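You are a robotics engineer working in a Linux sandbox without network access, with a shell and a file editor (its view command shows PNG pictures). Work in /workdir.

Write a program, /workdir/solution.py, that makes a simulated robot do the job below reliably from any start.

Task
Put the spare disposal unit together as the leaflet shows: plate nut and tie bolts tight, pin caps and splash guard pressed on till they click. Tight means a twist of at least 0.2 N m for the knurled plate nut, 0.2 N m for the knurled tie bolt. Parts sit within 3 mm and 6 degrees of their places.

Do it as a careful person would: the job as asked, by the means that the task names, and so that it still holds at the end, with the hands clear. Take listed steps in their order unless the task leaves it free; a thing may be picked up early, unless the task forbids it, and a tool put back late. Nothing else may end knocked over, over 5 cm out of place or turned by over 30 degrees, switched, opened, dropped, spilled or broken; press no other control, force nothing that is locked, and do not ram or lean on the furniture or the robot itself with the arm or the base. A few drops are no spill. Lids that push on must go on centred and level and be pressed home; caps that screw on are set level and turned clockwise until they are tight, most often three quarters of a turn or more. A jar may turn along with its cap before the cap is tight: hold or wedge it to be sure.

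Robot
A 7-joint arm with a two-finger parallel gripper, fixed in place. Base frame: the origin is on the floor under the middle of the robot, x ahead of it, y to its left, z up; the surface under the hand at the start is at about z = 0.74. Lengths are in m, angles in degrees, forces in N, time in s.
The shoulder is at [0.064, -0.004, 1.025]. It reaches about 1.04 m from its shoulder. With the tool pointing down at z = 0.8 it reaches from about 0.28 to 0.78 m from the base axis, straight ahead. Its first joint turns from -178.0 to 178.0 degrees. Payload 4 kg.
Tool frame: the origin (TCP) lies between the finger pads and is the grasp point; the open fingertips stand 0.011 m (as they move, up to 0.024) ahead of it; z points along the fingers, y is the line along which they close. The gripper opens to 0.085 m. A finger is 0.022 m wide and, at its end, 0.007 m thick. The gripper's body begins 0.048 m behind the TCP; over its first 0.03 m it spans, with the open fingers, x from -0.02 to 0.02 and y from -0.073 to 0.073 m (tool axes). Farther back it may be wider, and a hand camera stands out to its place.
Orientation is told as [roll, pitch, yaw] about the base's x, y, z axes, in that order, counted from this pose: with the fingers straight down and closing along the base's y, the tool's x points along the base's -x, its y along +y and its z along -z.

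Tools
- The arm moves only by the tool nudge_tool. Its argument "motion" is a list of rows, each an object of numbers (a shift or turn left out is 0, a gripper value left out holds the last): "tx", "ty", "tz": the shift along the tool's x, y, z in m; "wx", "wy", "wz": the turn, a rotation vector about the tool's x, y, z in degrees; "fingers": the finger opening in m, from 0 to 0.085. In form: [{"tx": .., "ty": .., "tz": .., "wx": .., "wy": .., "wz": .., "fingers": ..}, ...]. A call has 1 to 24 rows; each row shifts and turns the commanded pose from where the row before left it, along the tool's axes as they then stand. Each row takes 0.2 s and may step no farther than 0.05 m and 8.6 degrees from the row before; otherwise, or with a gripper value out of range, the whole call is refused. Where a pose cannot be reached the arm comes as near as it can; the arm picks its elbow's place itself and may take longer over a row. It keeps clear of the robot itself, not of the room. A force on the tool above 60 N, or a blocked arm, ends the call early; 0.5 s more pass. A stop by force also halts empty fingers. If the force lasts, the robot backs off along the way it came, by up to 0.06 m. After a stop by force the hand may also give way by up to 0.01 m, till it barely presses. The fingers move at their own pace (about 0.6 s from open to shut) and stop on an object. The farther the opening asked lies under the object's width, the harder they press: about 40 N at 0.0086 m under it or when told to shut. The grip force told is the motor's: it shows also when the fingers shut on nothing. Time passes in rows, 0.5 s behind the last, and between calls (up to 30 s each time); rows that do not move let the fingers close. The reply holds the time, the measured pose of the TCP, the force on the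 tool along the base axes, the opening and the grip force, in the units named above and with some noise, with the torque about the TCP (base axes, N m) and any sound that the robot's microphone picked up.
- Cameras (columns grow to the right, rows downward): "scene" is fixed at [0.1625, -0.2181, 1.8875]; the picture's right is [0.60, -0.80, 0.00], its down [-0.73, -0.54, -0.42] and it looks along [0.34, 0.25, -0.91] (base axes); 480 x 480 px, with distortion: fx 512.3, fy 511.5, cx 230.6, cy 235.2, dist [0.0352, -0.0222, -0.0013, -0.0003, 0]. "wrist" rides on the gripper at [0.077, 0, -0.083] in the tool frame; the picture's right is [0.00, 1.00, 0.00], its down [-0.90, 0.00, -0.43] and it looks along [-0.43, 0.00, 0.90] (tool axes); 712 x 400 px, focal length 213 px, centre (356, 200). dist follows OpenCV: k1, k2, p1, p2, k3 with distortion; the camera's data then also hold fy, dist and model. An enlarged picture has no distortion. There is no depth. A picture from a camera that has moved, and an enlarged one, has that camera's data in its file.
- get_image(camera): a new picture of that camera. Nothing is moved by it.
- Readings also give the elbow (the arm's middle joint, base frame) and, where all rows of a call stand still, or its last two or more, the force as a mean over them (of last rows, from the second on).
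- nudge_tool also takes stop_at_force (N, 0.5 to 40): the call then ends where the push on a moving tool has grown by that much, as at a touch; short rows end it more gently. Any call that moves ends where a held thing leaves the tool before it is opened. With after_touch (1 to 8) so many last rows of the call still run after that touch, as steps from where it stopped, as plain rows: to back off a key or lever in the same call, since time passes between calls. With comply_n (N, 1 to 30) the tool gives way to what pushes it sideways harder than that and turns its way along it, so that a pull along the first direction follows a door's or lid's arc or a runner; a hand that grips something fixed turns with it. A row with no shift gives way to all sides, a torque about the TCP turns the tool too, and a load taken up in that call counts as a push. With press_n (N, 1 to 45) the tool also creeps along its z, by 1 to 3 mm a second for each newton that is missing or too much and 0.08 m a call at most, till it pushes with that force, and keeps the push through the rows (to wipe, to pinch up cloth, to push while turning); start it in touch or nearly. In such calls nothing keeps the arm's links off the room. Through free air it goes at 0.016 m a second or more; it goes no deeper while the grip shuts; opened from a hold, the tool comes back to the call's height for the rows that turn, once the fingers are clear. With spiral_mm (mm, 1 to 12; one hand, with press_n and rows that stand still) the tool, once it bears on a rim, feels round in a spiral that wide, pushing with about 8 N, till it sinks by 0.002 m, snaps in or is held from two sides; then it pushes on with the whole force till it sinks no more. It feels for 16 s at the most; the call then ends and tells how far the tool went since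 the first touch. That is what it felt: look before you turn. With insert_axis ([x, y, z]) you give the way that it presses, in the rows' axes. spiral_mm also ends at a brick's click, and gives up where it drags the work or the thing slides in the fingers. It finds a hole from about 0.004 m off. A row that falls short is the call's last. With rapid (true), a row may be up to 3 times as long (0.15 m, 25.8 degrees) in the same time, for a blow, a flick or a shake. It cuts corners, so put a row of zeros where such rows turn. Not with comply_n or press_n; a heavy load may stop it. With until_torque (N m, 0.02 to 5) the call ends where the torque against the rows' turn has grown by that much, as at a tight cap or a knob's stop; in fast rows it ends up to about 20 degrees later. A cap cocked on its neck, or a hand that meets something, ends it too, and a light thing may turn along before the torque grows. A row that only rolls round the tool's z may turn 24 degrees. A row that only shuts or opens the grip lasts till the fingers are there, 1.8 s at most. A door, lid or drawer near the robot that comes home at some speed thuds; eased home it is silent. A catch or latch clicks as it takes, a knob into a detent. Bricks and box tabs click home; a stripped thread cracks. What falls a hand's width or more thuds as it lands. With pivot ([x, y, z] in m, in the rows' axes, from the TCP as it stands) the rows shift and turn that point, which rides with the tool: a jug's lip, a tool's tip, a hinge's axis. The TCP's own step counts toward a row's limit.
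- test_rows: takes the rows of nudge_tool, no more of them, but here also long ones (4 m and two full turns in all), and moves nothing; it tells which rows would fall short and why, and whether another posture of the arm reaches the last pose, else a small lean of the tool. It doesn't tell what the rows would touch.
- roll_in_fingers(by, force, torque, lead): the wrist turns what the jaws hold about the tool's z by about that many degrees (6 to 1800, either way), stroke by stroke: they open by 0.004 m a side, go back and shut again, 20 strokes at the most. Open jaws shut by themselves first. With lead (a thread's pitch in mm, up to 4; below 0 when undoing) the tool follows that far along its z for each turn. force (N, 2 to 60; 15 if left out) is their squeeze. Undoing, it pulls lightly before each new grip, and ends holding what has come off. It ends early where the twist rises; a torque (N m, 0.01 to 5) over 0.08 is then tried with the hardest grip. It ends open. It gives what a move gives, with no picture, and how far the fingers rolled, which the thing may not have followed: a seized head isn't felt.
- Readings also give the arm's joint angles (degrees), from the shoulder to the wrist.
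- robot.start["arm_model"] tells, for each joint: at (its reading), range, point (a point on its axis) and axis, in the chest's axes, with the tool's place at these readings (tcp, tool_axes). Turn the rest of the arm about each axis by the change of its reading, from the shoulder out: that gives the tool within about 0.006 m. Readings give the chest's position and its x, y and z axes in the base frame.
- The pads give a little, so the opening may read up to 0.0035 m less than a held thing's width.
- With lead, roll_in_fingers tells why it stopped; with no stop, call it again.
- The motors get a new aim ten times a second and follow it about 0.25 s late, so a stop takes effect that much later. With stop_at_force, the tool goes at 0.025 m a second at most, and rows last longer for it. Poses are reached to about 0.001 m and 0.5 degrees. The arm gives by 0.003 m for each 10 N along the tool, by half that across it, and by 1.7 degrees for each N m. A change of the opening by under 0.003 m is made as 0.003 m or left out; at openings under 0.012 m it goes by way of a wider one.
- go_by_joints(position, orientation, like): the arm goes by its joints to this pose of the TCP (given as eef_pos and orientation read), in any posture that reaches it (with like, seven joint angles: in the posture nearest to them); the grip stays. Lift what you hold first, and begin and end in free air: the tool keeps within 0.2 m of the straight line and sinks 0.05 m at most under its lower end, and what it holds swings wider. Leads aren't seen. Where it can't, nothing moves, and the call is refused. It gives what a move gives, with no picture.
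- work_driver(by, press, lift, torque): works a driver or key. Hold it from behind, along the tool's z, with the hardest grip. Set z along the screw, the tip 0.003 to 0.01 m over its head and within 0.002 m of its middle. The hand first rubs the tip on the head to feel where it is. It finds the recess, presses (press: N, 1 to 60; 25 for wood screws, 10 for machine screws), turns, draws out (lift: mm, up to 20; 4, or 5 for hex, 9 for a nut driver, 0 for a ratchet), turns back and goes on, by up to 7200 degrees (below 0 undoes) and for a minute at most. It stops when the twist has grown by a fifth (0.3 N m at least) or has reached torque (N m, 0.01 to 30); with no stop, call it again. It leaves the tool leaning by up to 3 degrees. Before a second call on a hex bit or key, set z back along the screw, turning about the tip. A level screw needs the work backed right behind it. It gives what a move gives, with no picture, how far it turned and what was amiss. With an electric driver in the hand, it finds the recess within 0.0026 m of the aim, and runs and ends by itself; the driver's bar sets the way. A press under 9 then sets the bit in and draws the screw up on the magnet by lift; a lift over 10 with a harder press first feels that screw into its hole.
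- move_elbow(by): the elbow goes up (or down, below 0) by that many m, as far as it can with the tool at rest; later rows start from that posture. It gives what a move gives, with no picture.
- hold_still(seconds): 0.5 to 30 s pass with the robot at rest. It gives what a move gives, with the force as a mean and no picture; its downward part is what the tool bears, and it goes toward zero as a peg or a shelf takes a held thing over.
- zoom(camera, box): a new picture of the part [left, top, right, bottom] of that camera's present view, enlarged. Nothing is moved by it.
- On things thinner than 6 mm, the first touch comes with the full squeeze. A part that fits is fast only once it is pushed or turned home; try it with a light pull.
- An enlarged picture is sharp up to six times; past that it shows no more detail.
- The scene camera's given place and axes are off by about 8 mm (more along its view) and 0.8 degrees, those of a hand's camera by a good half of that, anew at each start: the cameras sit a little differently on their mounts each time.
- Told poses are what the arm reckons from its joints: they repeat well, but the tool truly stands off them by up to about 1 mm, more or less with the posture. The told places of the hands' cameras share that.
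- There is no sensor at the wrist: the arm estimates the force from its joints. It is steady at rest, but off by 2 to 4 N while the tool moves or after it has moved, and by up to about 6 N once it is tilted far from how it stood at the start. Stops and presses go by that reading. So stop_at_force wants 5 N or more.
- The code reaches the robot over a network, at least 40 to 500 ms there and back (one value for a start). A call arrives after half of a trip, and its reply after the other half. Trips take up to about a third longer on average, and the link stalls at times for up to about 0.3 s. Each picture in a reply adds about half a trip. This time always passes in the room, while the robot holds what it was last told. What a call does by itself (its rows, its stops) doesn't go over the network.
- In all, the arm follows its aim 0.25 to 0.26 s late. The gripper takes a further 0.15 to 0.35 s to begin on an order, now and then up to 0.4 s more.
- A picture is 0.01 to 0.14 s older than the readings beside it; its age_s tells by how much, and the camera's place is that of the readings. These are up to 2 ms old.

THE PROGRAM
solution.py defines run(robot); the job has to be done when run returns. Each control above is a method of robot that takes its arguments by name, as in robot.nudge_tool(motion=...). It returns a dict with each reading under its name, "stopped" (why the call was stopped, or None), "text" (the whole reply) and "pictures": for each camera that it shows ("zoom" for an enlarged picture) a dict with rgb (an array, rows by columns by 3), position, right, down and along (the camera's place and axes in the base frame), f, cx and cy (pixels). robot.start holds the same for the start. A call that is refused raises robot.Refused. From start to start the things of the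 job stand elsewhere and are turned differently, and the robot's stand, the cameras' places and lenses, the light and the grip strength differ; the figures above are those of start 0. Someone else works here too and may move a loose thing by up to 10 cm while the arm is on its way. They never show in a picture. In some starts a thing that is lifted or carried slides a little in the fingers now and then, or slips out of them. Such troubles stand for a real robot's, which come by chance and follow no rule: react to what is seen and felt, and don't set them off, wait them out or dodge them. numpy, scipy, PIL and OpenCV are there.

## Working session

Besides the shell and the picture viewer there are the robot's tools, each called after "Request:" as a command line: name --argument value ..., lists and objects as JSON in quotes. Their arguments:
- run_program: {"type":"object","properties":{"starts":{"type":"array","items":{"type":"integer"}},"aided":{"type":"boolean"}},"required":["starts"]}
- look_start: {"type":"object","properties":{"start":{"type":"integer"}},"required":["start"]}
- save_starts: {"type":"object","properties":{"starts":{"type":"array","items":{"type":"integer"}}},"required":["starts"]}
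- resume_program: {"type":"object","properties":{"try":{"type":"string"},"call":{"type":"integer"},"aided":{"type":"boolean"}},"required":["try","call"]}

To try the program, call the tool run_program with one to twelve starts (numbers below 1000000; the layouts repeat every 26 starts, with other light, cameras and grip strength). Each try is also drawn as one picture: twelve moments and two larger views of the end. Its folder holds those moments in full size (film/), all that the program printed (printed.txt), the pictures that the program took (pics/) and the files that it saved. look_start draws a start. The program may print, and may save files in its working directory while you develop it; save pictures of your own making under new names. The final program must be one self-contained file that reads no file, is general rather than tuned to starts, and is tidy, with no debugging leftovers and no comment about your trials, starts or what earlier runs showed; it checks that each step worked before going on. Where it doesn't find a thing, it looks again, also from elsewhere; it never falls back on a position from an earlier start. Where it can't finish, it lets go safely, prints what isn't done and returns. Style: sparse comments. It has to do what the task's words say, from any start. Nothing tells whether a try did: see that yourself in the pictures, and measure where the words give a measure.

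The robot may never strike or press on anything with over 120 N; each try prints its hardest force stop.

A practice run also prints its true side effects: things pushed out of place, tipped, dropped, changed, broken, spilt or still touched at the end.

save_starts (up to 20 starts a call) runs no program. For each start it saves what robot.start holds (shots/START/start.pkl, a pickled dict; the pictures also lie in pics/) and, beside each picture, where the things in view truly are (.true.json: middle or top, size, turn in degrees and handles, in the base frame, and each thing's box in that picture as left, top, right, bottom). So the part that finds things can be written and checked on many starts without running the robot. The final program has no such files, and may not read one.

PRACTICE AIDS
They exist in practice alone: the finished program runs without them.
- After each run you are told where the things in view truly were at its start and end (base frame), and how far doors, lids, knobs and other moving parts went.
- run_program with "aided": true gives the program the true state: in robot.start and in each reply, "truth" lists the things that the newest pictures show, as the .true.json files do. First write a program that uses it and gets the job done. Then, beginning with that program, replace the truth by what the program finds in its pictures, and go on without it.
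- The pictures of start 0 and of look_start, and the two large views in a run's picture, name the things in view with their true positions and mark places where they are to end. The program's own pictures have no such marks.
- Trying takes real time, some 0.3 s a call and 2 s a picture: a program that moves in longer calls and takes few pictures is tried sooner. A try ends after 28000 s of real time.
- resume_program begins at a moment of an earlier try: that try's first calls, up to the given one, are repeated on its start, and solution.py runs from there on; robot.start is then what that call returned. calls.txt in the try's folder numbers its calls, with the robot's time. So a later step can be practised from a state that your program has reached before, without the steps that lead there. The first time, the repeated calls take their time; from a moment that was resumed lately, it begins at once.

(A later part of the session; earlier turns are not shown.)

View /tmp/a.png

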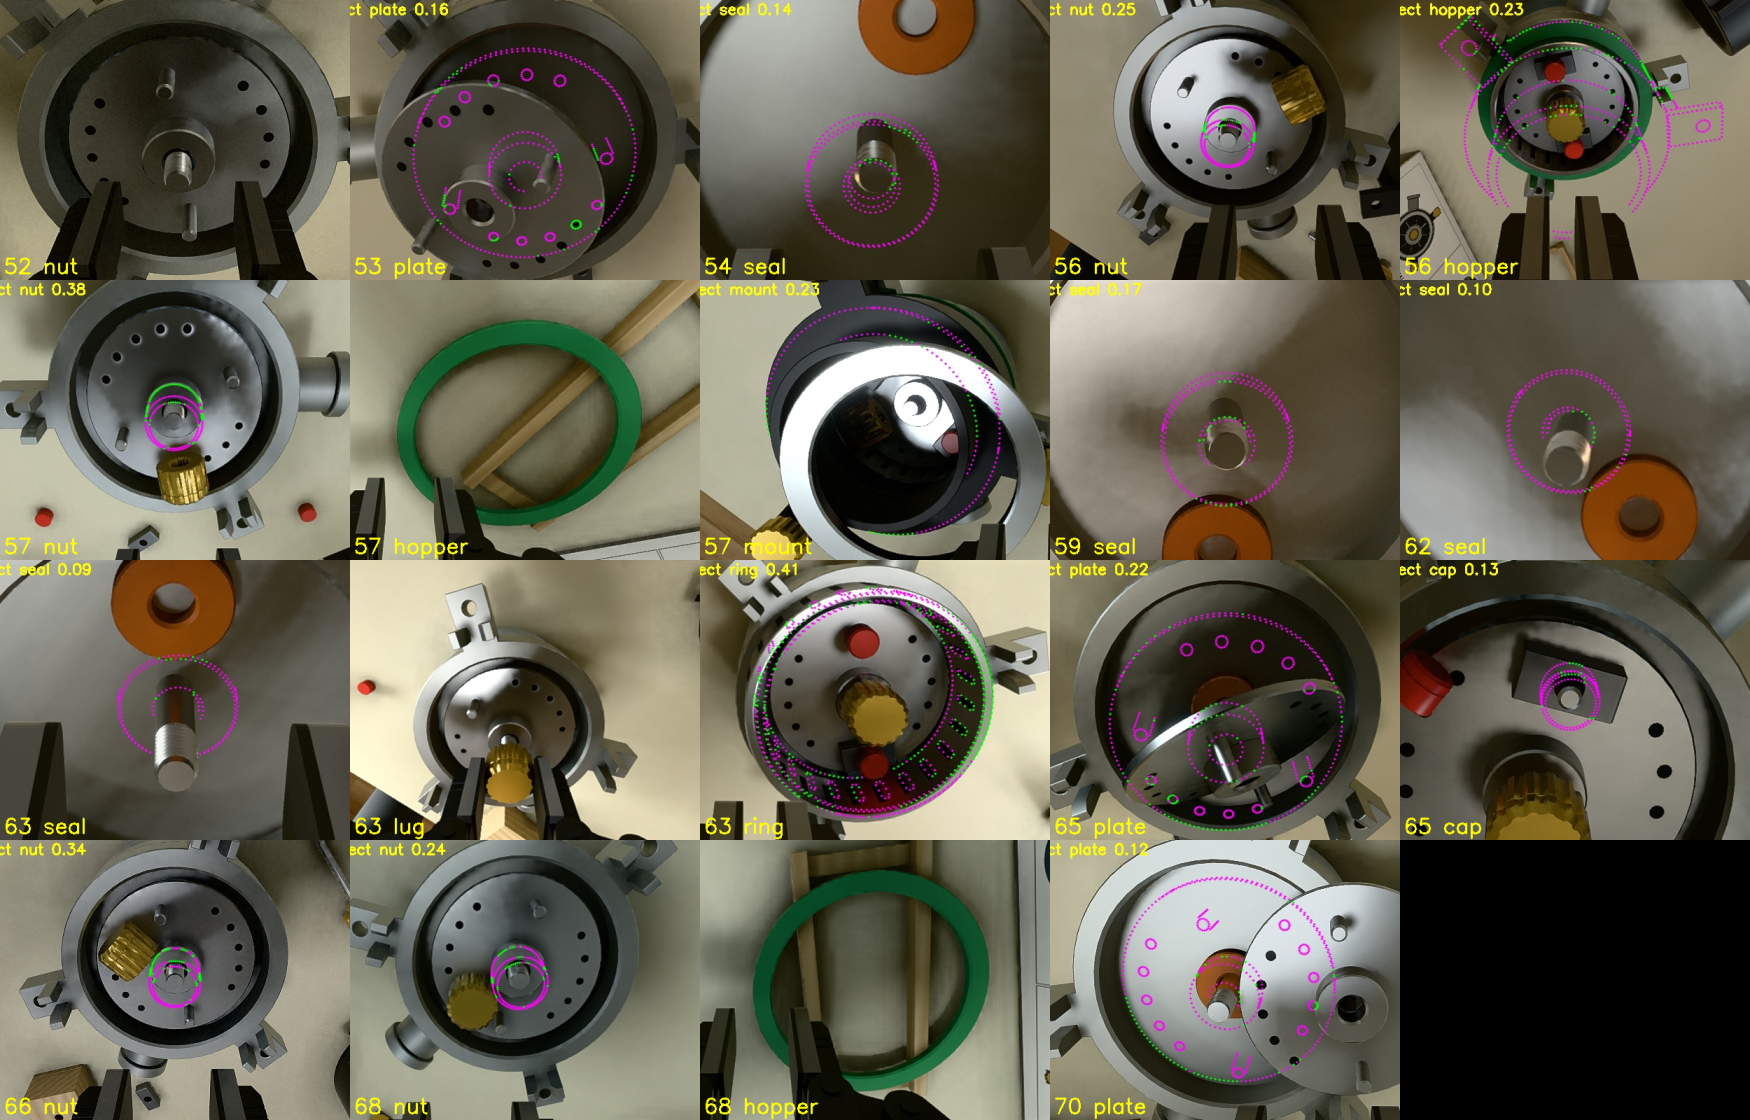

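```bash
cd /workdir; ls; wc -l dev/src/*.py 2>/dev/null || wc -l src/*.py; cat dev/build.sh
```

```text
dev
keep
mont.py
pics
runs
shots
solution.py
src
start0
  186 src/a_geometry.py
  174 src/b_parts.py
  202 src/c_fit.py
  239 src/d_find.py
  182 src/e_arm.py
  304 src/f_bench.py
  381 src/g_hand.py
  157 src/h_job.py
 1825 total
#!/bin/sh
# build.sh            -> final program;  build.sh dev ['RESUME=..;LAST=..'] -> with logging
cd /workdir; cat src/*.py > solution.py
if [ "$1" = dev ]; then cat dev/x_log.py >> solution.py; echo "$2" >> solution.py; fi
python -c "compile(open('/workdir/solution.py').read(),'s','exec')"
```

```bash
cd /workdir; cat src/a_geometry.py src/b_parts.py
```

```text
"""Puts the spare disposal unit together. Lengths are in mm and angles in degrees."""
import contextlib
import itertools
import math
import re
from collections import defaultdict, namedtuple
from functools import cached_property

import cv2
import numpy as np
from scipy import ndimage
from scipy.spatial.transform import Rotation

UP = np.array([0.0, 0.0, 1.0])
DOWN = np.diag([-1.0, 1.0, -1.0])


# ---------------------------------------------------------------- poses

def rot(vector):
    return cv2.Rodrigues(np.radians(np.asarray(vector, float)))[0]


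def rotz(angle):
    return rot([0, 0, angle])


def rotvec(R):
    return Rotation.from_matrix(R).as_rotvec(degrees=True)


def pose(p=(0, 0, 0), R=np.eye(3)):
    T = np.eye(4)
    T[:3, :3], T[:3, 3] = R, p
    return T


def inv(T):
    return pose(-T[:3, :3].T @ T[:3, 3], T[:3, :3].T)


def apply(T, points):
    return np.asarray(points, float) @ T[:3, :3].T + T[:3, 3]


def shifted(T, by):
    return pose(T[:3, 3] + by, T[:3, :3])


def raised(T, by):
    return shifted(T, by * UP)


def unit(v):
    return v / (np.linalg.norm(v, axis=-1, keepdims=True) + 1e-12)


def bearing(v):
    return math.degrees(math.atan2(v[1], v[0]))


def polar(radius, angle, z=0.0):
    return np.array([radius * math.cos(math.radians(angle)), radius * math.sin(math.radians(angle)), z])


def wrap(angle, period=360.0):
    return (angle + period / 2) % period - period / 2


def tilt_of(T):
    return math.degrees(math.acos(np.clip(T[2, 2], -1, 1)))


def apart(A, B):
    """Level distance between two poses."""
    return float(np.linalg.norm(A[:2, 3] - B[:2, 3]))


# ---------------------------------------------------------------- shapes

class Shape:
    """Upright tubes and boxes, and the edges that a camera sees on them."""

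    def __init__(self, spacing):
        self.spacing = spacing
        self.points, self.tangents = np.zeros((0, 3)), np.zeros((0, 3))
        self.tubes, self.boxes, self.barrels = [], [], []

    def add(self, points, tangents):
        self.points = np.vstack([self.points, points])
        self.tangents = np.vstack([self.tangents, tangents])
        return self

    def count(self, length, least):
        return max(least, int(length / self.spacing))

    def circle(self, r, z, at=(0, 0)):
        a = np.linspace(0, 2 * np.pi, self.count(6.3 * r, 16), endpoint=False)
        return self.add(np.c_[at[0] + r * np.cos(a), at[1] + r * np.sin(a), z + 0 * a],
                        np.c_[-np.sin(a), np.cos(a), 0 * a])

    def line(self, a, b):
        a, b = np.asarray(a, float), np.asarray(b, float)
        n = self.count(np.linalg.norm(b - a), 2)
        return self.add(a + np.outer((np.arange(n) + 0.5) / n, b - a), np.tile(unit(b - a), (n, 1)))

    def tube(self, r0, r1, z0, z1, at=(0, 0), rims=True):
        self.tubes.append((np.array([at[0], at[1]], float), r0, r1, z0, z1))
        self.barrels.append((np.array([at[0], at[1]], float), r1, z0, z1))
        if rims:
            for r, z in itertools.product((r0, r1) if r0 else (r1,), (z0, z1)):
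                self.circle(r, z, at)
        return self

    def bevelled(self, r0, r1, z0, z1, inner=0.0, outer=0.0):
        """A tube whose inner and outer edges are chamfered."""
        self.tube(r0 + inner, r1, z0 + outer, z1 - outer, rims=False)
        self.tubes.append((np.zeros(2), r0 + inner, r1 - outer, z0, z1))
        self.tubes.append((np.zeros(2), r0, r1 - outer, z0 + inner, z1 - inner))
        rims = {(r1, z0 + outer), (r1, z1 - outer), (r1 - outer, z1)}
        if r0:
            rims |= {(r0, z0 + inner), (r0, z1 - inner), (r0 + inner, z1)}
        for r, z in sorted(rims):
            self.circle(r, z)
        return self

    def box(self, x, y, z, turn=0.0, edges=True, lean=0.0):
        R = rotz(turn) @ rot([-lean, 0, 0])
        low, high = np.array([x, y, z], float).T
        self.boxes.append((R, low, high))
        if edges:
            for a, b in itertools.combinations(itertools.product(x, y, z), 2):
                if sum(p != q for p, q in zip(a, b)) == 1:
                    self.line(R @ a, R @ b)
        return self

    @cached_property
    def ball(self):
        """Middle and radius of a ball that holds the solids."""
        corners = [np.r_[at, 0] + polar(r, a, z) for at, _, r, *ends in self.tubes for z in ends
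                   for a in range(0, 360, 45)]
        corners += [R @ c for R, low, high in self.boxes for c in itertools.product(*zip(low, high))]
        middle = (np.min(corners, axis=0) + np.max(corners, axis=0)) / 2
        return middle, np.linalg.norm(corners - middle, axis=1).max()

    def edges(self, eye):
        """Edge points and tangents, with the outlines of the barrels as seen from the eye."""
        points, tangents = [self.points], [self.tangents]
        for at, r, z0, z1 in self.barrels:
            away = eye[:2] - at
            spread = math.degrees(math.acos(min(1.0, r / (np.linalg.norm(away) + 1e-9))))
            n = self.count(z1 - z0, 2)
            for side in (-spread, spread) if spread > 15 else ():
                foot = at + polar(r, bearing(away) + side)[:2]
                points.append(np.c_[np.tile(foot, (n, 1)), z0 + (np.arange(n) + 0.5) / n * (z1 - z0)])
                tangents.append(np.tile(UP, (n, 1)))
        return np.vstack(points), np.vstack(tangents)

    def hides(self, points, eye, grow):
        """Which points the solids, grown by that much, hide from the eye."""
        ray = eye - points + 1e-9
        hidden = np.zeros(len(points), bool)
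        for at, r0, r1, z0, z1 in self.tubes:
            t = np.sort((np.array([[z0 - grow], [z1 + grow]]) - points[:, 2]) / ray[:, 2], axis=0).clip(0, 1)
            p, d = points[:, :2] - at, ray[:, :2]
            nearest = np.clip(-(p * d).sum(1) / (d * d).sum(1), t[0], t[1])
            near, a, b = (np.linalg.norm(p + d * s[:, None], axis=1) for s in (nearest, t[0], t[1]))
            hidden |= (t[1] > t[0]) & (near < r1 + grow) & (np.maximum(a, b) > (r0 - grow if r0 else -1))
        for R, low, high in self.boxes:
            p, d = points @ R, ray @ R + 1e-9
            a, b = (low - grow - p) / d, (high + grow - p) / d
            hidden |= np.minimum(a, b).max(1).clip(0, 1) < np.maximum(a, b).min(1).clip(0, 1)
        return hidden

    def distance(self, points):
        """Signed distance of each point from the solids."""
        gaps = []
        for at, r0, r1, z0, z1 in self.tubes:
            r = np.linalg.norm(points[:, :2] - at, axis=1)
            gaps.append(np.c_[np.maximum(r - r1, r0 - r) if r0 else r - r1,
                              np.maximum(points[:, 2] - z1, z0 - points[:, 2])])
        for R, low, high in self.boxes:
            gaps.append(np.maximum(low - points @ R, points @ R - high))
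        return np.min([np.linalg.norm(g.clip(0), axis=1) + g.max(1).clip(None, 0) for g in gaps], axis=0)


# ---------------------------------------------------------------- the parts

TABLE = 740.0
EARS = (30, 150, 270)
EAR_RADIUS = 80.0
PIN_RADIUS = 31.0
BLOCK_HOLES = (0, -60, 60)


def motor_shape():
    s = Shape(2.5).tube(52, 61.6, 0, 103.4, rims=False).tube(53.5, 61.6, 100, 105, rims=False)
    s.tube(0, 60, 0, 86.2, rims=False).box((50, 96), (-17, 17), (52, 86), -30, edges=False)
    s.barrels.clear()
    s.tube(0, 4.95, 86, 121, rims=False)
    s.circle(61.55, 105).circle(53.47, 105).circle(52, 103.35).circle(52, 86.35).circle(4, 122)
    for ear in EARS:
        R = rotz(ear)
        s.box((61, 88.9), (-9.85, 9.85), (88.1, 105), ear).circle(3.7, 105, polar(EAR_RADIUS, ear))
        for side in (1, -1):
            s.box((64.75, 72), sorted((3.75 * side, 9.85 * side)), (105, 119), ear, edges=False)
            s.box((64.75, 72), sorted((6.2 * side, 9.85 * side)), (105, 123.8), ear, edges=False)
            prong = [(3.75 * side, 105), (3.75 * side, 119), (6.2 * side, 123.8), (9.85 * side, 123.8),
                     (9.85 * side, 105)]
            for a, b in zip(prong, prong[1:]):
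                s.line(R @ (64.75, *a), R @ (72, *a))
                for x in (64.75, 72):
                    s.line(R @ (x, *a), R @ (x, *b))
    return s


def plate_shape():
    s = Shape(2.0).tube(5.3, 44.7, 0, 4, rims=False).tube(6.2, 14, 3, 15, rims=False)
    s.circle(44.7, 0.3).circle(44.6, 4).circle(14, 4).circle(13.9, 15).circle(6.25, 15)
    for side in (0, 180):
        s.tube(0, 2.95, 4, 21.2, polar(PIN_RADIUS, side), rims=False).circle(2.15, 22, polar(PIN_RADIUS, side))
        for dot in range(50, 131, 20):
            s.circle(2, 4, polar(36.1, side + dot))
    return s


def nut_shape():
    s = Shape(1.0).tube(0, 12.5, 0, 17.5, rims=False).tube(0, 10.8, 0, 20, rims=False)
    s.barrels = [(np.zeros(2), 12.95, 1, 17.5)]
    return s.circle(12.7, 0.4).circle(12.83, 17.8).circle(10.92, 20).circle(6, 0)


def cap_shape():
    s = Shape(0.8).tube(0, 7, 0.9, 10.1, rims=False).tube(0, 6.1, 0.9, 11, rims=False).tube(4.05, 6.1, 0, 1, rims=False)
    del s.barrels[1:]
    for r, z in ((3.15, 0.9), (4.05, 0), (7, 0.9), (7, 7.25), (7, 7.8), (7, 10.1), (6.1, 11)):
        s.circle(r, z)
    return s


def slotted_shape():
    s = Shape(2.5).bevelled(47.5, 51.45, 0, 35, 0.6, 0.6)
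    s.spacing = 5.0
    for slot, r in itertools.product(range(0, 360, 15), (47.3, 51.55)):
        corners = [rotz(slot) @ (r, y, z) for y, z in ((-1.8, 9), (1.8, 9), (1.8, 26), (-1.8, 26), (-1.8, 9))]
        for a, b in zip(corners, corners[1:]):
            s.line(a, b)
    return s


def hopper_shape():
    s = Shape(2.5).tube(52.3, 60.75, 0, 50, rims=False).tube(38.2, 60.75, 48, 54, rims=False)
    s.tube(38.2, 42.95, 53, 85.7, rims=False)
    s.circle(60.75, 0.2).circle(60.75, 54).circle(42.95, 54).circle(42.85, 85.7).circle(38.2, 85.7)
    for ear in EARS:
        s.box((59.7, 90.85), (-10.7, 10.7), (48, 54), ear).circle(3.85, 54, polar(EAR_RADIUS, ear))
        s.box((60, 71), (-2.7, 2.7), (0, 48), ear)
    return s


def guard_shape():
    s = Shape(2.5).tube(43.3, 48.45, 0.3, 15.6, rims=False).tube(22.8, 48, 11.5, 16, rims=False)
    s.barrels.pop()
    s.circle(48.45, 0.3).circle(48.45, 15.6).circle(22, 14.9).circle(22, 12.3).circle(45, 0.3)
    for slit, y in itertools.product(range(0, 360, 45), (-0.7, 0.7)):
        s.line(rotz(slit) @ (23, y, 16), rotz(slit) @ (40, y, 16))
    return s


def bolt_shape():
    s = Shape(1.5).tube(0, 2.92, 1.4, 16.5, rims=False).tube(0, 2.75, 16.5, 69, rims=False)
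    s.tube(0, 6.95, 69, 75).tube(0, 12.35, 75, 86.7).tube(0, 11, 80, 88, rims=False).circle(11, 88)
    return s.circle(1.7, 0).circle(1.65, 0).circle(1.6, 0)


def block_shape():
    s = Shape(3.0).box((-85, 85), (-25, 25), (0, 40))
    for x in BLOCK_HOLES:
        s.circle(3.7, 40, (x, 0))
    return s


def rack_shape():
    s = Shape(3.0)
    for side in (0, 180):
        s.box((-75, 75), (26, 34), (0, 12), side).box((62, 72), (-26, 26), (0, 4), side, edges=False)
    return s


def leaflet_shape():
    s, R = Shape(6.0), rot([-30, 0, 0])
    s.box((-215, 215), (0, 12), (0, 308), edges=False, lean=30)
    for depth in (30, 60, 90, 120):
        s.box((-215, 215), (depth, 165), (0, 1.7 * depth), edges=False)
    for height in (0, 97, 186, 308):
        s.line(R @ (-215, 0, height), R @ (215, 0, height))
    for x in (-215, 215):
        s.line((x, 0, 0), R @ (x, 0, 308))
    return s


SHAPES = {
    "motor": motor_shape(),
    "seal": Shape(1.2).bevelled(5.35, 15, 0, 8, 1, 0.6),
    "plate": plate_shape(),
    "nut": nut_shape(),
    "lug": Shape(1.0).box((-6.45, 6.45), (-13.4, 13.4), (0.1, 9.85)).circle(3.5, 9.85),
    "cap": cap_shape(),
    "ring": slotted_shape(),
    "gasket": Shape(2.5).tube(52, 62, 0.5, 5.2),
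    "hopper": hopper_shape(),
    "bolt": bolt_shape(),
    "mount": Shape(2.5).bevelled(43.65, 55.6, 0, 9, 1, 0),
    "guard": guard_shape(),
    "block": block_shape(),
    "rack": rack_shape(),
    "leaflet": leaflet_shape(),
}
HEAD = Shape(1.5).tube(0, 12.35, 74, 88)
OUTLET = Shape(1.5).tube(0, 14, 62, 88, rims=False).tube(0, 16.5, 88, 96)
OUTLET_PLACE = pose([0, 0, 69], rotz(-30) @ rot([0, 90, 0]))


# ---------------------------------------------------------------- the hand

MOUNT = pose([76.9, 0, -82.9], rot([-20, -20, 88.37]))


def finger_tip(opening):
    """How far the fingertips stand ahead of the TCP; they swing on links."""
    return math.sqrt(57.5 ** 2 - (opening / 2 - 5.7) ** 2) - 33.1


def finger_shape(opening):
    s, y, tip = Shape(3.0), opening / 2, finger_tip(opening)
    for side in (0, 180):
        s.box((-11, 11), (y, y + 8), (tip - 38, tip - 3.5), side, edges=False)
        s.box((-8.7, 8.7), (y, y + 8), (tip - 38, tip), side, edges=False)
        s.box((-8, 8), (y + 4, y + 15), (tip - 38, tip - 7), side, edges=False)
        s.box((-20, 20), (y + 2, y + 34), (tip - 90, tip - 38), side, edges=False)
    return s


def hand_balls(opening):
    """Balls (x, y, z, radius) that make up the hand, in the tool's frame."""
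    y, tip = opening / 2, finger_tip(opening)
    finger = [(x, y + out, tip - up, 0) for x in (-11, -5.5, 0, 5.5, 11) for out in (0, 7.5)
              for up in (0, 6, 14, 24, 36)]
    finger += [(x, y + 7.5, tip - up, 5) for x in (-3, 3) for up in (13, 20, 28, 36)]
    for x in (-8, 8):
        finger += [(x, y + 8, tip - 45, 10), (x, y + 25, tip - 51, 11), (x, y / 2 + 43, tip / 2 - 63, 14),
                   (x, 60, -75, 15), (x, y / 2 + 10, tip / 2 - 62, 14)]
    body = [(0, 0, -100, 42), (0, 0, -135, 45), *((*polar(30, a, -96), 13) for a in range(0, 360, 45))]
    body += [(0, 0, -back, 55) for back in (180, 225, 270, 310)]
    plug = [(-out, side, -87, 4.5) for out in (40, 46, 52) for side in (-13, -6.5, 0, 6.5, 13)]
    plug += [(-45, side, -back, 13) for side in (-7, 7) for back in (97, 108, 120)]
    cameras = [(82, 0, -95, 30), (50, 0, -110, 22), *((58, side, -152, 24) for side in (-28, 0, 28))]
    return np.vstack([finger, np.array(finger) * [1, -1, 1, 1], body, plug, cameras])
```

```bash
cd /workdir; cat src/c_fit.py src/d_find.py
```

```text
# ---------------------------------------------------------------- fitting shapes to pictures

def camera_pose(picture):
    R = np.column_stack([picture["right"], picture["down"], picture["along"]])
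    return pose(1000 * np.asarray(picture["position"]), Rotation.from_matrix(R).as_matrix())


def sample(image, uv):
    uv = np.asarray(uv, np.float32)
    return cv2.remap(image, uv[..., 0], uv[..., 1], cv2.INTER_LINEAR, borderMode=cv2.BORDER_REPLICATE)


def edge_field(tone):
    """Doubled edge direction at each pixel, of unit length where the edge is crisp."""
    gx, gy = (cv2.Sobel(tone, cv2.CV_32F, *order, scale=1 / 8) for order in ((1, 0), (0, 1)))
    xx, yy, xy = (gx * gx).sum(2), (gy * gy).sum(2), (gx * gy).sum(2)
    return np.dstack([xx - yy, 2 * xy]) / (xx + yy + 0.2 ** 2)[..., None]


def doubled(normals):
    return np.c_[normals[:, 0] ** 2 - normals[:, 1] ** 2, 2 * normals[:, 0] * normals[:, 1]]


class View:
    """A picture, its camera, and the things that are known to stand in its way."""

    def __init__(self, picture, correction=np.eye(4), tool=None, screens=()):
        self.rgb = np.asarray(picture["rgb"], np.uint8)
        self.f, self.centre = picture["f"], np.array([picture["cx"], picture["cy"]]) - 0.5
        self.told = camera_pose(picture)
        self.camera = self.told @ correction
        self.tool, self.screens = tool, list(screens)
        self.tone = cv2.GaussianBlur(np.sqrt(self.rgb.astype(np.float32) + 8), (0, 0), 0.8)
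        self.field = edge_field(self.tone)

    def project(self, points):
        q = apply(inv(self.camera), points)
        return self.f * q[..., :2] / np.maximum(q[..., 2:], 1.0) + self.centre

    def covers(self, uv, margin=3):
        return ((uv > margin) & (uv < np.array(self.rgb.shape[1::-1]) - 1 - margin)).all(-1)

    def on_level(self, uv, z):
        """Where the rays of these pixels meet the level z."""
        uv = np.asarray(uv, float)
        rays = np.concatenate([(uv - self.centre) / self.f, np.ones_like(uv[..., :1])], -1) @ self.camera[:3, :3].T
        return self.camera[:3, 3] + rays * (z - self.camera[2, 3]) / rays[..., 2:]

    def screened(self, points):
        eye, hidden = self.camera[:3, 3], np.zeros(len(points), bool)
        rays = unit(points - eye)
        for shape, T, grow in self.screens:
            middle, radius = apply(T, shape.ball[0]) - eye, shape.ball[1] + 2
            near = ~hidden & (middle @ middle - (rays @ middle) ** 2 < radius ** 2)
            if near.any():
                hidden[near] = shape.hides(apply(inv(T), points[near]), apply(inv(T), eye), grow)
        return hidden

    def outline(self, shape, T):
        """The visible edge points of a shape: places, pixels and normals in the picture."""
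        eye = apply(inv(T), self.camera[:3, 3])
        local, tangents = shape.edges(eye)
        points = apply(T, local)
        uv = self.project(points)
        keep = self.covers(uv) & ~shape.hides(local, eye, -0.15) & ~self.screened(points)
        along = unit(self.project(points + 0.1 * tangents @ T[:3, :3].T) - uv)
        return points[keep], uv[keep], (along[:, ::-1] * [1, -1])[keep]

    def contrast(self, uv, normals, reach):
        """Edge strength at each pixel step from -reach to reach along the normals."""
        lines = uv[:, None] + normals[:, None] * np.arange(-reach - 0.5, reach + 1)[:, None]
        aside = (normals[:, ::-1] * [1, -1])[:, None]
        profile = sum(sample(self.tone, lines + s * aside) for s in (-1.5, 0, 1.5)) / 3
        return np.linalg.norm(np.diff(profile, axis=1), axis=2)

    def match(self, uv, normals, reach):
        """Offset and firmness of the likeliest edge near each predicted pixel."""
        g = self.contrast(uv, normals, reach + 4)
        a, b, c = g[:, 3:-5], g[:, 4:-4], g[:, 5:-3]
        crisp = (b - 0.8 * np.minimum(g[:, :-8], g[:, 8:])).clip(0) * ((b >= a) & (b > c))
        firm = crisp ** 2 / (crisp ** 2 + 0.16 ** 2)
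        steps = np.arange(-reach, reach + 1)
        rows = np.arange(len(uv))
        best = (firm * crisp ** 0.25 * np.exp(-1.5 * (steps / reach) ** 2)).argmax(1)
        a, b, c = a[rows, best], b[rows, best], c[rows, best]
        return steps[best] + np.clip(0.5 * (c - a) / (2 * b - a - c + 1e-6), -0.5, 0.5), firm[rows, best]

    def slopes(self, points, normals):
        """Pixels along the normal for each mm that a point moves."""
        q = apply(inv(self.camera), points)
        return self.f / q[:, 2:] * np.c_[normals, -(normals * q[:, :2]).sum(1) / q[:, 2]] @ self.camera[:3, :3].T


def nudged(T, step, pivot):
    """T shifted by step[:3] and turned by step[3:] about the pivot."""
    R = rot(step[3:])
    return pose(pivot + step[:3] - R @ pivot, R) @ T


def edge_equations(view, shape, T, reach):
    """Edge points, their slopes, how far off they are seen, and their weights."""
    points, uv, normals = view.outline(shape, T)
    if len(points) < 8:
        return points[:0], points[:0], np.zeros(0), np.zeros(0)
    offsets, firm = view.match(uv, normals, reach)
    weights = firm / (1 + (3 * offsets / reach) ** 2) ** 2 * min(1.0, 100 / len(points))
    return points, view.slopes(points, normals), offsets, weights


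def edges_seen(view, shape, T, within=None):
    """The normals of a shape's visible edges, and how firmly each shows within so many pixels or a third of a mm."""
    within = within or max(1.5, 0.35 * view.f / np.linalg.norm(T[:3, 3] - view.camera[:3, 3]))
    _, uv, normals = view.outline(shape, T)
    if len(uv) < 12:
        return normals, np.zeros(len(uv))
    offsets, firm = view.match(uv, normals, math.ceil(within))
    return normals, firm * (np.abs(offsets) < within)


def shown(view, shape, T, within=None):
    """The share of a shape's visible edges that show in the picture."""
    seen = edges_seen(view, shape, T, within)[1]
    return float(seen.sum()) / max(len(seen), 60)


def evidence(view, shape, T):
    """As shown, but low unless the edges of every direction show."""
    normals, seen = edges_seen(view, shape, T)
    shares = np.linalg.solve(normals.T @ normals + np.eye(2), normals.T @ (normals * seen[:, None]))
    return min(seen.sum() / max(len(seen), 60), np.linalg.eigvals(shares).real.min() + 0.1)


def scan(view, shape, poses, span, step, plane=np.eye(3)[:2]):
    """The best of these poses, each tried at shifts of up to span in that plane."""
    steps = np.arange(-round(span / step), round(span / step) + 1) * step
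    shifts = np.array(list(itertools.product(steps, steps))) @ plane
    best, field = (-1.0, poses[0]), None
    for T in poses:
        points, uv, normals = view.outline(shape, T)
        if len(points) < 16:
            continue
        some = slice(None, None, len(uv) // 250 + 1)
        q = apply(inv(view.camera), points[some]) + (shifts @ view.camera[:3, :3])[:, None]
        if field is None:
            field = cv2.GaussianBlur(view.field, (0, 0), max(0.6 * step * view.f / q[..., 2].mean(), 0.5))
        moved = view.f * q[..., :2] / q[..., 2:] + view.centre
        scores = (sample(field, moved) * doubled(normals[some])).sum((1, 2)) / (moved.shape[1] + 20)
        if scores.max() > best[0]:
            best = scores.max(), shifted(T, shifts[scores.argmax()])
    return best[1]


def fit(views, shape, T, sigma, reaches=(6, 4, 3, 2, 2), axes=np.eye(3), pivot=None):
    """Pulls a pose onto the edges; sigma tells how freely it shifts and turns along the axes."""
    pivot = T[:3, 3] if pivot is None else pivot
    stiffness = np.diag(1 / np.square(np.maximum(sigma, 1e-4)))
    total = np.zeros(6)
    for reach in reaches:
        H, g = stiffness.copy(), -stiffness @ total
        for view in views:
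            points, slopes, offsets, weights = edge_equations(view, shape, T, reach)
            J = np.c_[slopes @ axes, np.radians(np.cross(points - pivot, slopes)) @ axes]
            H += J.T @ (J * weights[:, None])
            g += J.T @ (weights * offsets)
        step = np.linalg.solve(H, g)
        total += step
        T = nudged(T, np.r_[axes @ step[:3], axes @ step[3:]], pivot)
        pivot = pivot + axes @ step[:3]
    return T


def solve_mount(views, sightings):
    """The hand camera's true offset and the motor's pose, from where each view saw it."""
    correction, T = np.eye(4), sightings[0]
    marks = np.array([polar(60, a, 105) for a in EARS])
    seen = [apply(inv(v.camera) @ S, marks) for v, S in zip(views, sightings)]
    T = pose([*T[:2, 3], TABLE], rotz(bearing(T[:, 0])))
    stiffness = np.diag(1 / np.square([6, 6, 6, 0.6, 0.6, 0.6, 50, 50, 0.4, 1e-3, 1e-3, 20]))
    for reach in (0, 0, 0, 7, 5, 3, 2, 2, 2):
        H = stiffness.copy()
        g = -stiffness @ np.r_[correction[:3, 3], rotvec(correction[:3, :3]), 0, 0, T[2, 3] - TABLE, 0, 0, 0]
        for view, local in zip(views, seen):
            view.camera = view.told @ correction
            if reach:
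                points, slopes, offsets, weights = edge_equations(view, SHAPES["motor"], T, reach)
            else:
                points, slopes = np.repeat(apply(T, marks), 3, axis=0), np.tile(np.eye(3), (3, 1))
                offsets, weights = (apply(view.camera, local) - apply(T, marks)).ravel(), np.ones(9)
            R, eye = view.camera[:3, :3], view.camera[:3, 3]
            J = np.c_[-slopes @ R, -np.radians(np.cross(points - eye, slopes)) @ R,
                      slopes, np.radians(np.cross(points - T[:3, 3], slopes))]
            Hv, gv = J.T @ (J * weights[:, None]), J.T @ (weights * offsets)
            # Each view may be off by itself, as the arm's reckoning is.
            own = Hv[:, :6] @ np.linalg.inv(Hv[:6, :6] + np.diag(1 / np.square([0.25] * 3 + [0.05] * 3)))
            H += Hv - own @ Hv[:6]
            g += gv - own @ gv[:6]
        step = np.linalg.solve(H, g)
        correction = correction @ pose(step[:3], rot(step[3:6]))
        T = nudged(T, step[6:], T[:3, 3])
    return correction, T


# ---------------------------------------------------------------- finding things on the table

# Hue, saturation and value ranges.
COLOURS = {
    "red": ((-18, 14), (0.4, 1), (0.18, 1)),
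    "orange": ((15, 36), (0.68, 1), (0.25, 1)),
    "brass": ((36, 62), (0.49, 1), (0.2, 1)),
    "green": ((105, 175), (0.35, 1), (0.1, 1)),
    "black": ((-90, 270), (0, 1), (0, 0.25)),
    "wood": ((20, 52), (0.25, 0.9), (0.15, 1)),
    "steel": ((-90, 270), (0, 0.5), (0.08, 1)),
}
# Colour, height of the face seen from above, period of the turn, and least share of edges seen.
LOOKS = {
    "motor": ("steel", 105, 120, 0.4), "hopper": ("black", 54, 120, 0.53), "block": ("wood", 40, 180, 0.63),
    "guard": ("black", 16, 45, 0.63), "gasket": ("green", 5, 0, 0.58), "ring": ("steel", 35, 15, 0.62),
    "mount": ("steel", 9, 0, 0.68), "plate": ("steel", 4, 180, 0.66), "bolt": ("brass", 12, 360, 0.6),
    "nut": ("brass", 14, 0, 0.62), "seal": ("orange", 7, 0, 0.6), "cap": ("red", 8, 0, 0.45),
    "lug": ("steel", 10, 180, 0.78),
}
BOLT_HEAD = np.array([0.0, 0.0, 81.5])
RACK = 12.0
# The tilts at which a thing can rest; it is laid out at the first.
TILTS = defaultdict(lambda: (0,), bolt=(82.6,), nut=(0, 90, 180), cap=(0, 90, 180), lug=(0, 90), guard=(0, 180))


def coloured(rgb, colour):
    hsv = cv2.cvtColor(rgb.astype(np.float32) / 255, cv2.COLOR_RGB2HSV)
    hsv[..., 0] = wrap(hsv[..., 0] - 90) + 90
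    low, high = np.array(COLOURS[colour]).T
    return ((hsv >= low) & (hsv <= high)).all(-1)


def body_pixels(view, shape, T):
    """Pixels spread over what is seen of a shape."""
    _, uv, _ = view.outline(shape, T)
    if len(uv) < 12:
        return uv[:0]
    grid = np.array(list(itertools.product(*np.linspace(uv.min(0), uv.max(0), 28).T)))
    eye = apply(inv(T), view.camera[:3, 3])
    rays = unit(np.c_[(grid - view.centre) / view.f, np.ones(len(grid))] @ (inv(T) @ view.camera)[:3, :3].T)
    depth = np.linalg.norm(eye - shape.points.mean(0))
    return grid[shape.hides(eye + 3 * depth * rays, eye, -0.5) & ~view.screened(apply(T, eye + depth * rays))]


def colour_share(view, kind, T):
    uv = body_pixels(view, HEAD if kind == "bolt" else SHAPES[kind], T)
    return coloured(sample(view.rgb, uv[None]), LOOKS[kind][0]).mean() if len(uv) > 10 else 0.0


def share_in_view(view, shape, T):
    points = apply(T, shape.points[::3])
    return np.mean(view.covers(view.project(points)) & ~view.screened(points))


def colour_seeds(view, kind, level):
    colour, height = LOOKS[kind][:2]
    mask = cv2.morphologyEx(coloured(view.rgb, colour).astype(np.uint8), cv2.MORPH_CLOSE, np.ones((3, 3)))
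    size = view.f / (view.camera[2, 3] - TABLE) * (5 if kind == "cap" else 9)
    mask = mask.astype(np.float32)
    lumps = cv2.GaussianBlur(mask, (0, 0), 0.8 * size) - cv2.GaussianBlur(mask, (0, 0), 2 * size)
    rows, columns = np.nonzero((lumps == ndimage.maximum_filter(lumps, int(2 * size) + 1)) & (lumps > 0.15))
    order = np.argsort(-lumps[rows, columns])[:30]
    return [(view.on_level([columns[i], rows[i]], level + height)[:2], 0.0) for i in order]


def face_seeds(view, kind, level):
    """Places and turns at which the edges of the kind's upper face show at that level."""
    shape, height, period = SHAPES[kind], *LOOKS[kind][1:3]
    cell = 0.9 if kind == "lug" else 1.5
    w, h = view.rgb.shape[1::-1]
    corners = view.on_level([[0, 0], [w, 0], [0, h], [w, h]], level + height)[:, :2]
    corners = corners.clip(view.camera[:2, 3] - 480, view.camera[:2, 3] + 480)
    x, y = np.meshgrid(*(np.arange(a, b, cell) for a, b in zip(corners.min(0), corners.max(0) + 200 * cell / 100)))
    uv = view.project(np.dstack([x, y, 0 * x + level + height]))
    finer = cell * view.f / (view.camera[2, 3] - level - height)
    field = edge_field(sample(cv2.GaussianBlur(view.tone, (0, 0), 0.4 * finer), uv)) * view.covers(uv)[..., None]
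    field = cv2.GaussianBlur(field, (0, 0), 0.7)
    face = (np.abs(shape.points[:, 2] - height) < 0.7) & (np.abs(shape.tangents[:, 2]) < 0.5)
    half = int(np.linalg.norm(shape.points[face, :2], axis=1).max() / cell) + 2
    best, turns = np.full(x.shape, -1.0, np.float32), np.zeros(x.shape)
    for turn in {"lug": range(0, period, 12), "block": range(0, period, 4)}.get(kind, [0]):
        R = rotz(turn)
        spots = np.round(shape.points[face] @ R.T / cell).astype(int) + half
        kernel = np.zeros((2 * half + 1, 2 * half + 1, 2), np.float32)
        np.add.at(kernel, (spots[:, 1], spots[:, 0]), -doubled(shape.tangents[face] @ R.T) / face.sum())
        score = sum(cv2.filter2D(field[..., i], -1, kernel[..., i], borderType=cv2.BORDER_CONSTANT) for i in (0, 1))
        turns[score > best] = turn
        best = np.maximum(best, score)
    rows, columns = np.nonzero((best == ndimage.maximum_filter(best, 7)) & (best > 0.15))
    order = np.argsort(-best[rows, columns])[:30]
    return [(np.array([x[i, j], y[i, j]]), turns[i, j]) for i, j in zip(rows[order], columns[order])]


def focus(kind, T):
    """The point by which a thing is spotted."""
    return apply(T, BOLT_HEAD if kind == "bolt" else SHAPES[kind].ball[0] * UP)


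def underside(kind, T):
    return T[2, 3] if tilt_of(T) < 0.1 else apply(T, SHAPES[kind].points)[:, 2].min()


def rest(kind, place, turn, tilt, level=TABLE):
    """The pose of a thing that lies on that level, turned and tilted so."""
    T = pose(R=rotz(turn) @ rot([0, tilt, 0]))
    return shifted(T, [*(place[:2] - focus(kind, T)[:2]), level - underside(kind, T)])


def resting_poses(kind, place, turn, tilt, level):
    period = 360 if tilt % 180 else max(LOOKS[kind][2], 1)
    turns = np.arange(-6, 7, 2) if kind in ("lug", "block") else wrap(np.arange(0, period, 3), period)
    return [rest(kind, place, turn + a, tilt, level) for a in turns]


def grounded(view, kind, T, level):
    """T, moved along the line of sight till it lies on that level."""
    ray = focus(kind, T) - view.camera[:3, 3]
    return shifted(T, ray * (level - underside(kind, T)) / ray[2])


def true_up(view, kind, T):
    """Settles what a fit of edges leaves in doubt: the turn of a nearly round part, and where a bolt ends."""
    shape = SHAPES[kind]
    if kind in ("plate", "hopper"):
        turns = range(-90, 90, 2) if kind == "plate" else range(-10, 11)
        turned = scan(view, shape, [T @ pose(R=rotz(turn)) for turn in turns], 0.6, 0.6)
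        fits = [fit([view], shape, P, [0.5, 0.5, 0, 0, 0, 3]) for P in (T, turned)]
        return max(fits, key=lambda P: shown(view, shape, P))
    if kind == "bolt" and shown(view, shape, swung := swung_to_tip(view, T)) > shown(view, shape, T) - 0.12:
        return swung
    return T


def swung_to_tip(view, T):
    """A bolt's pose, swung about its head till the thread ends where it is seen to."""
    head = apply(T, BOLT_HEAD)
    across = unit(np.cross(T[:3, 2], head - view.camera[:3, 3]))
    heights, front = np.linspace(-5, 5, 40), 1.7 * np.cross(T[:3, 2], across) @ T[:3, :3]

    def ending(swing):
        spine = apply(nudged(T, np.r_[0, 0, 0, swing * across], head), np.outer(heights - 0.8, UP) + front)
        uv = view.project(spine[:, None] + np.outer(np.linspace(-3.5, 3.5, 15), across))
        if not view.covers(uv).all() or view.screened(spine[8:]).any():
            return 0.0
        busy = np.log(0.15 + np.linalg.norm(np.diff(sample(view.tone, uv), axis=1), axis=2).mean(1))
        weights = np.sign(heights) * (6 - np.abs(heights))
        return 2 * busy @ weights / np.abs(weights).sum() - 0.01 * abs(swing)

    swing = max(np.arange(-16, 16.1, 0.25), key=ending)
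    return nudged(T, np.r_[0, 0, 0, swing * across], head) if ending(swing) > ending(0) + 1 else T


def settle(view, kind, T, loose=1.0):
    """Fits a thing that rests on something level; a bolt may also lie across something."""
    if kind != "bolt":
        return fit([view], SHAPES[kind], T, [4, 4, 0.5 * loose, 0, 0, 5 if LOOKS[kind][2] else 0])
    T = fit([view], SHAPES[kind], T, [4, 4, 0.5 * loose, 3, 3, 5], pivot=apply(T, BOLT_HEAD))
    if abs(tilt_of(T) - TILTS[kind][0]) > 6:
        return T
    flat = rest(kind, focus(kind, T), bearing(T[:, 2]), TILTS[kind][0])
    flat = fit([view], SHAPES[kind], flat, [4, 4, 0.3, 0, 0, 5], pivot=apply(T, BOLT_HEAD))
    return flat if shown(view, SHAPES[kind], flat) > shown(view, SHAPES[kind], T) - 0.05 else T


def tumbled(view, kind, T):
    """The best fit near T for each side on which the thing may lie."""
    level = TABLE if underside(kind, T) < TABLE + 2.5 else underside(kind, T)
    for tilt in TILTS[kind]:
        poses = resting_poses(kind, focus(kind, T), bearing(T[:, 1]) - 90, tilt, level)[::2]
        best = scan(view, SHAPES[kind], [scan(view, SHAPES[kind], poses, 8, 1)], 1, 0.25)
        yield settle(view, kind, true_up(view, kind, best))


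def leaning(view, kind, T):
    """The best fit near T of a thing that leans on another."""
    shape, level = SHAPES[kind], underside(kind, T)
    for step, span in ((7, 0.3), (2, 0.08), (0.7, 0.03)):
        turns = [np.r_[0, 0, 0, step * x, step * y, 0] for x, y in itertools.product(range(-5, 6), repeat=2)
                 if math.hypot(x, y) < (5.5 if step > 2 else 3.5)]
        poses = [grounded(view, kind, nudged(T, turn, focus(kind, T)), level) for turn in turns]
        T = scan(view, shape, poses, span * shape.ball[1], span * shape.ball[1] / 7)
    return fit([view], shape, T, [3, 3, 3, 5, 5, 3], (8, 6, 4, 3, 2, 2), pivot=focus(kind, T))


def standing(view, T):
    """The best fit near T of a bolt that stands in a hole, where it has some play."""
    shape, pivot = SHAPES["bolt"], apply(T, 17 * UP)
    poses = [nudged(T, np.r_[0, 0, 0, x, y, 0], pivot) for x, y in itertools.product(np.arange(-3.5, 4, 0.5), repeat=2)]
    return fit([view], shape, scan(view, shape, poses, 1, 0.5), [0.5, 0.5, 0.5, 1, 1, 0], pivot=pivot)


def detect(view, kind, shelves=()):
    """Things of this kind on the table or on these other levels, as (evidence, pose), best first."""
    shape, found = SHAPES[kind], []
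    seeds = colour_seeds if kind in ("bolt", "nut", "seal", "cap") else face_seeds
    for level in {TABLE, TABLE + RACK * (kind == "gasket"), *shelves}:
        in_view = ((place, turn) for place, turn in seeds(view, kind, level)
                   if share_in_view(view, HEAD if kind == "bolt" else shape,
                                    rest(kind, place, turn, TILTS[kind][0], level)) > 0.4)
        for place, turn in itertools.islice(in_view, 8 if shape.ball[1] < 46 else 4):
            poses = resting_poses(kind, place, turn, TILTS[kind][0], level)
            if kind != "bolt" and colour_share(view, kind, poses[0]) < 0.25:
                continue
            T = settle(view, kind, scan(view, shape, poses, 6, 1.2), 6.0)
            seen = share_in_view(view, shape, T)
            if seen > 0.55 and colour_share(view, kind, T) > 0.4:
                score = evidence(view, shape, T) * (0.55 + 0.45 * seen) - 0.009 * abs(T[2, 3] - poses[0][2, 3])
                found.append((score, T if kind == "bolt" else grounded(view, kind, T, level)))
    return sorted(found, key=lambda f: -f[0])


def find_rack(view, gasket):
    """The pose of the rack on which the gasket lies."""
    return scan(view, SHAPES["rack"], [pose([*gasket[:2, 3], TABLE], rotz(turn)) for turn in range(0, 180, 2)], 2, 2)


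def find_leaflet(near, scene, work):
    """The leaflet's pose; it stands behind these points of the work and faces the robot."""
    shape = SHAPES["leaflet"]
    best = pose([*work.mean(0)[:2], TABLE], rotz(bearing(work.mean(0)) - 90))
    for views, span, step, turns in (([*near, scene], 400, 12, range(-75, 76, 3)), (near, 60, 4, range(-5, 6))):
        shifts = np.array(list(itertools.product(*[np.arange(-span, span + 1, step)] * 2, [0])))
        fields = [cv2.GaussianBlur(v.field, (0, 0), 0.4 * step * v.f / (v.camera[2, 3] - TABLE)) for v in views]
        tried = [(-math.inf, best)]
        for T in (best @ pose(R=rotz(turn)) for turn in turns):
            free = shifts[shifts @ T[:3, 1] > apply(inv(T), work)[:, 1].max()]
            if not len(free):
                continue
            points, scores = apply(T, shape.points[::3]), np.zeros(len(free))
            for view, field in zip(views, fields):
                along = unit(view.project(points + shape.tangents[::3] @ T[:3, :3].T) - view.project(points))
                uv = view.project(points + free[:, None])
                scores -= ((sample(field, uv) * doubled(along)).sum(2) * view.covers(uv)).sum(1)
            tried.append((scores.max(), shifted(T, free[scores.argmax()])))
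        best = max(tried, key=lambda t: t[0])[1]
    return best
```

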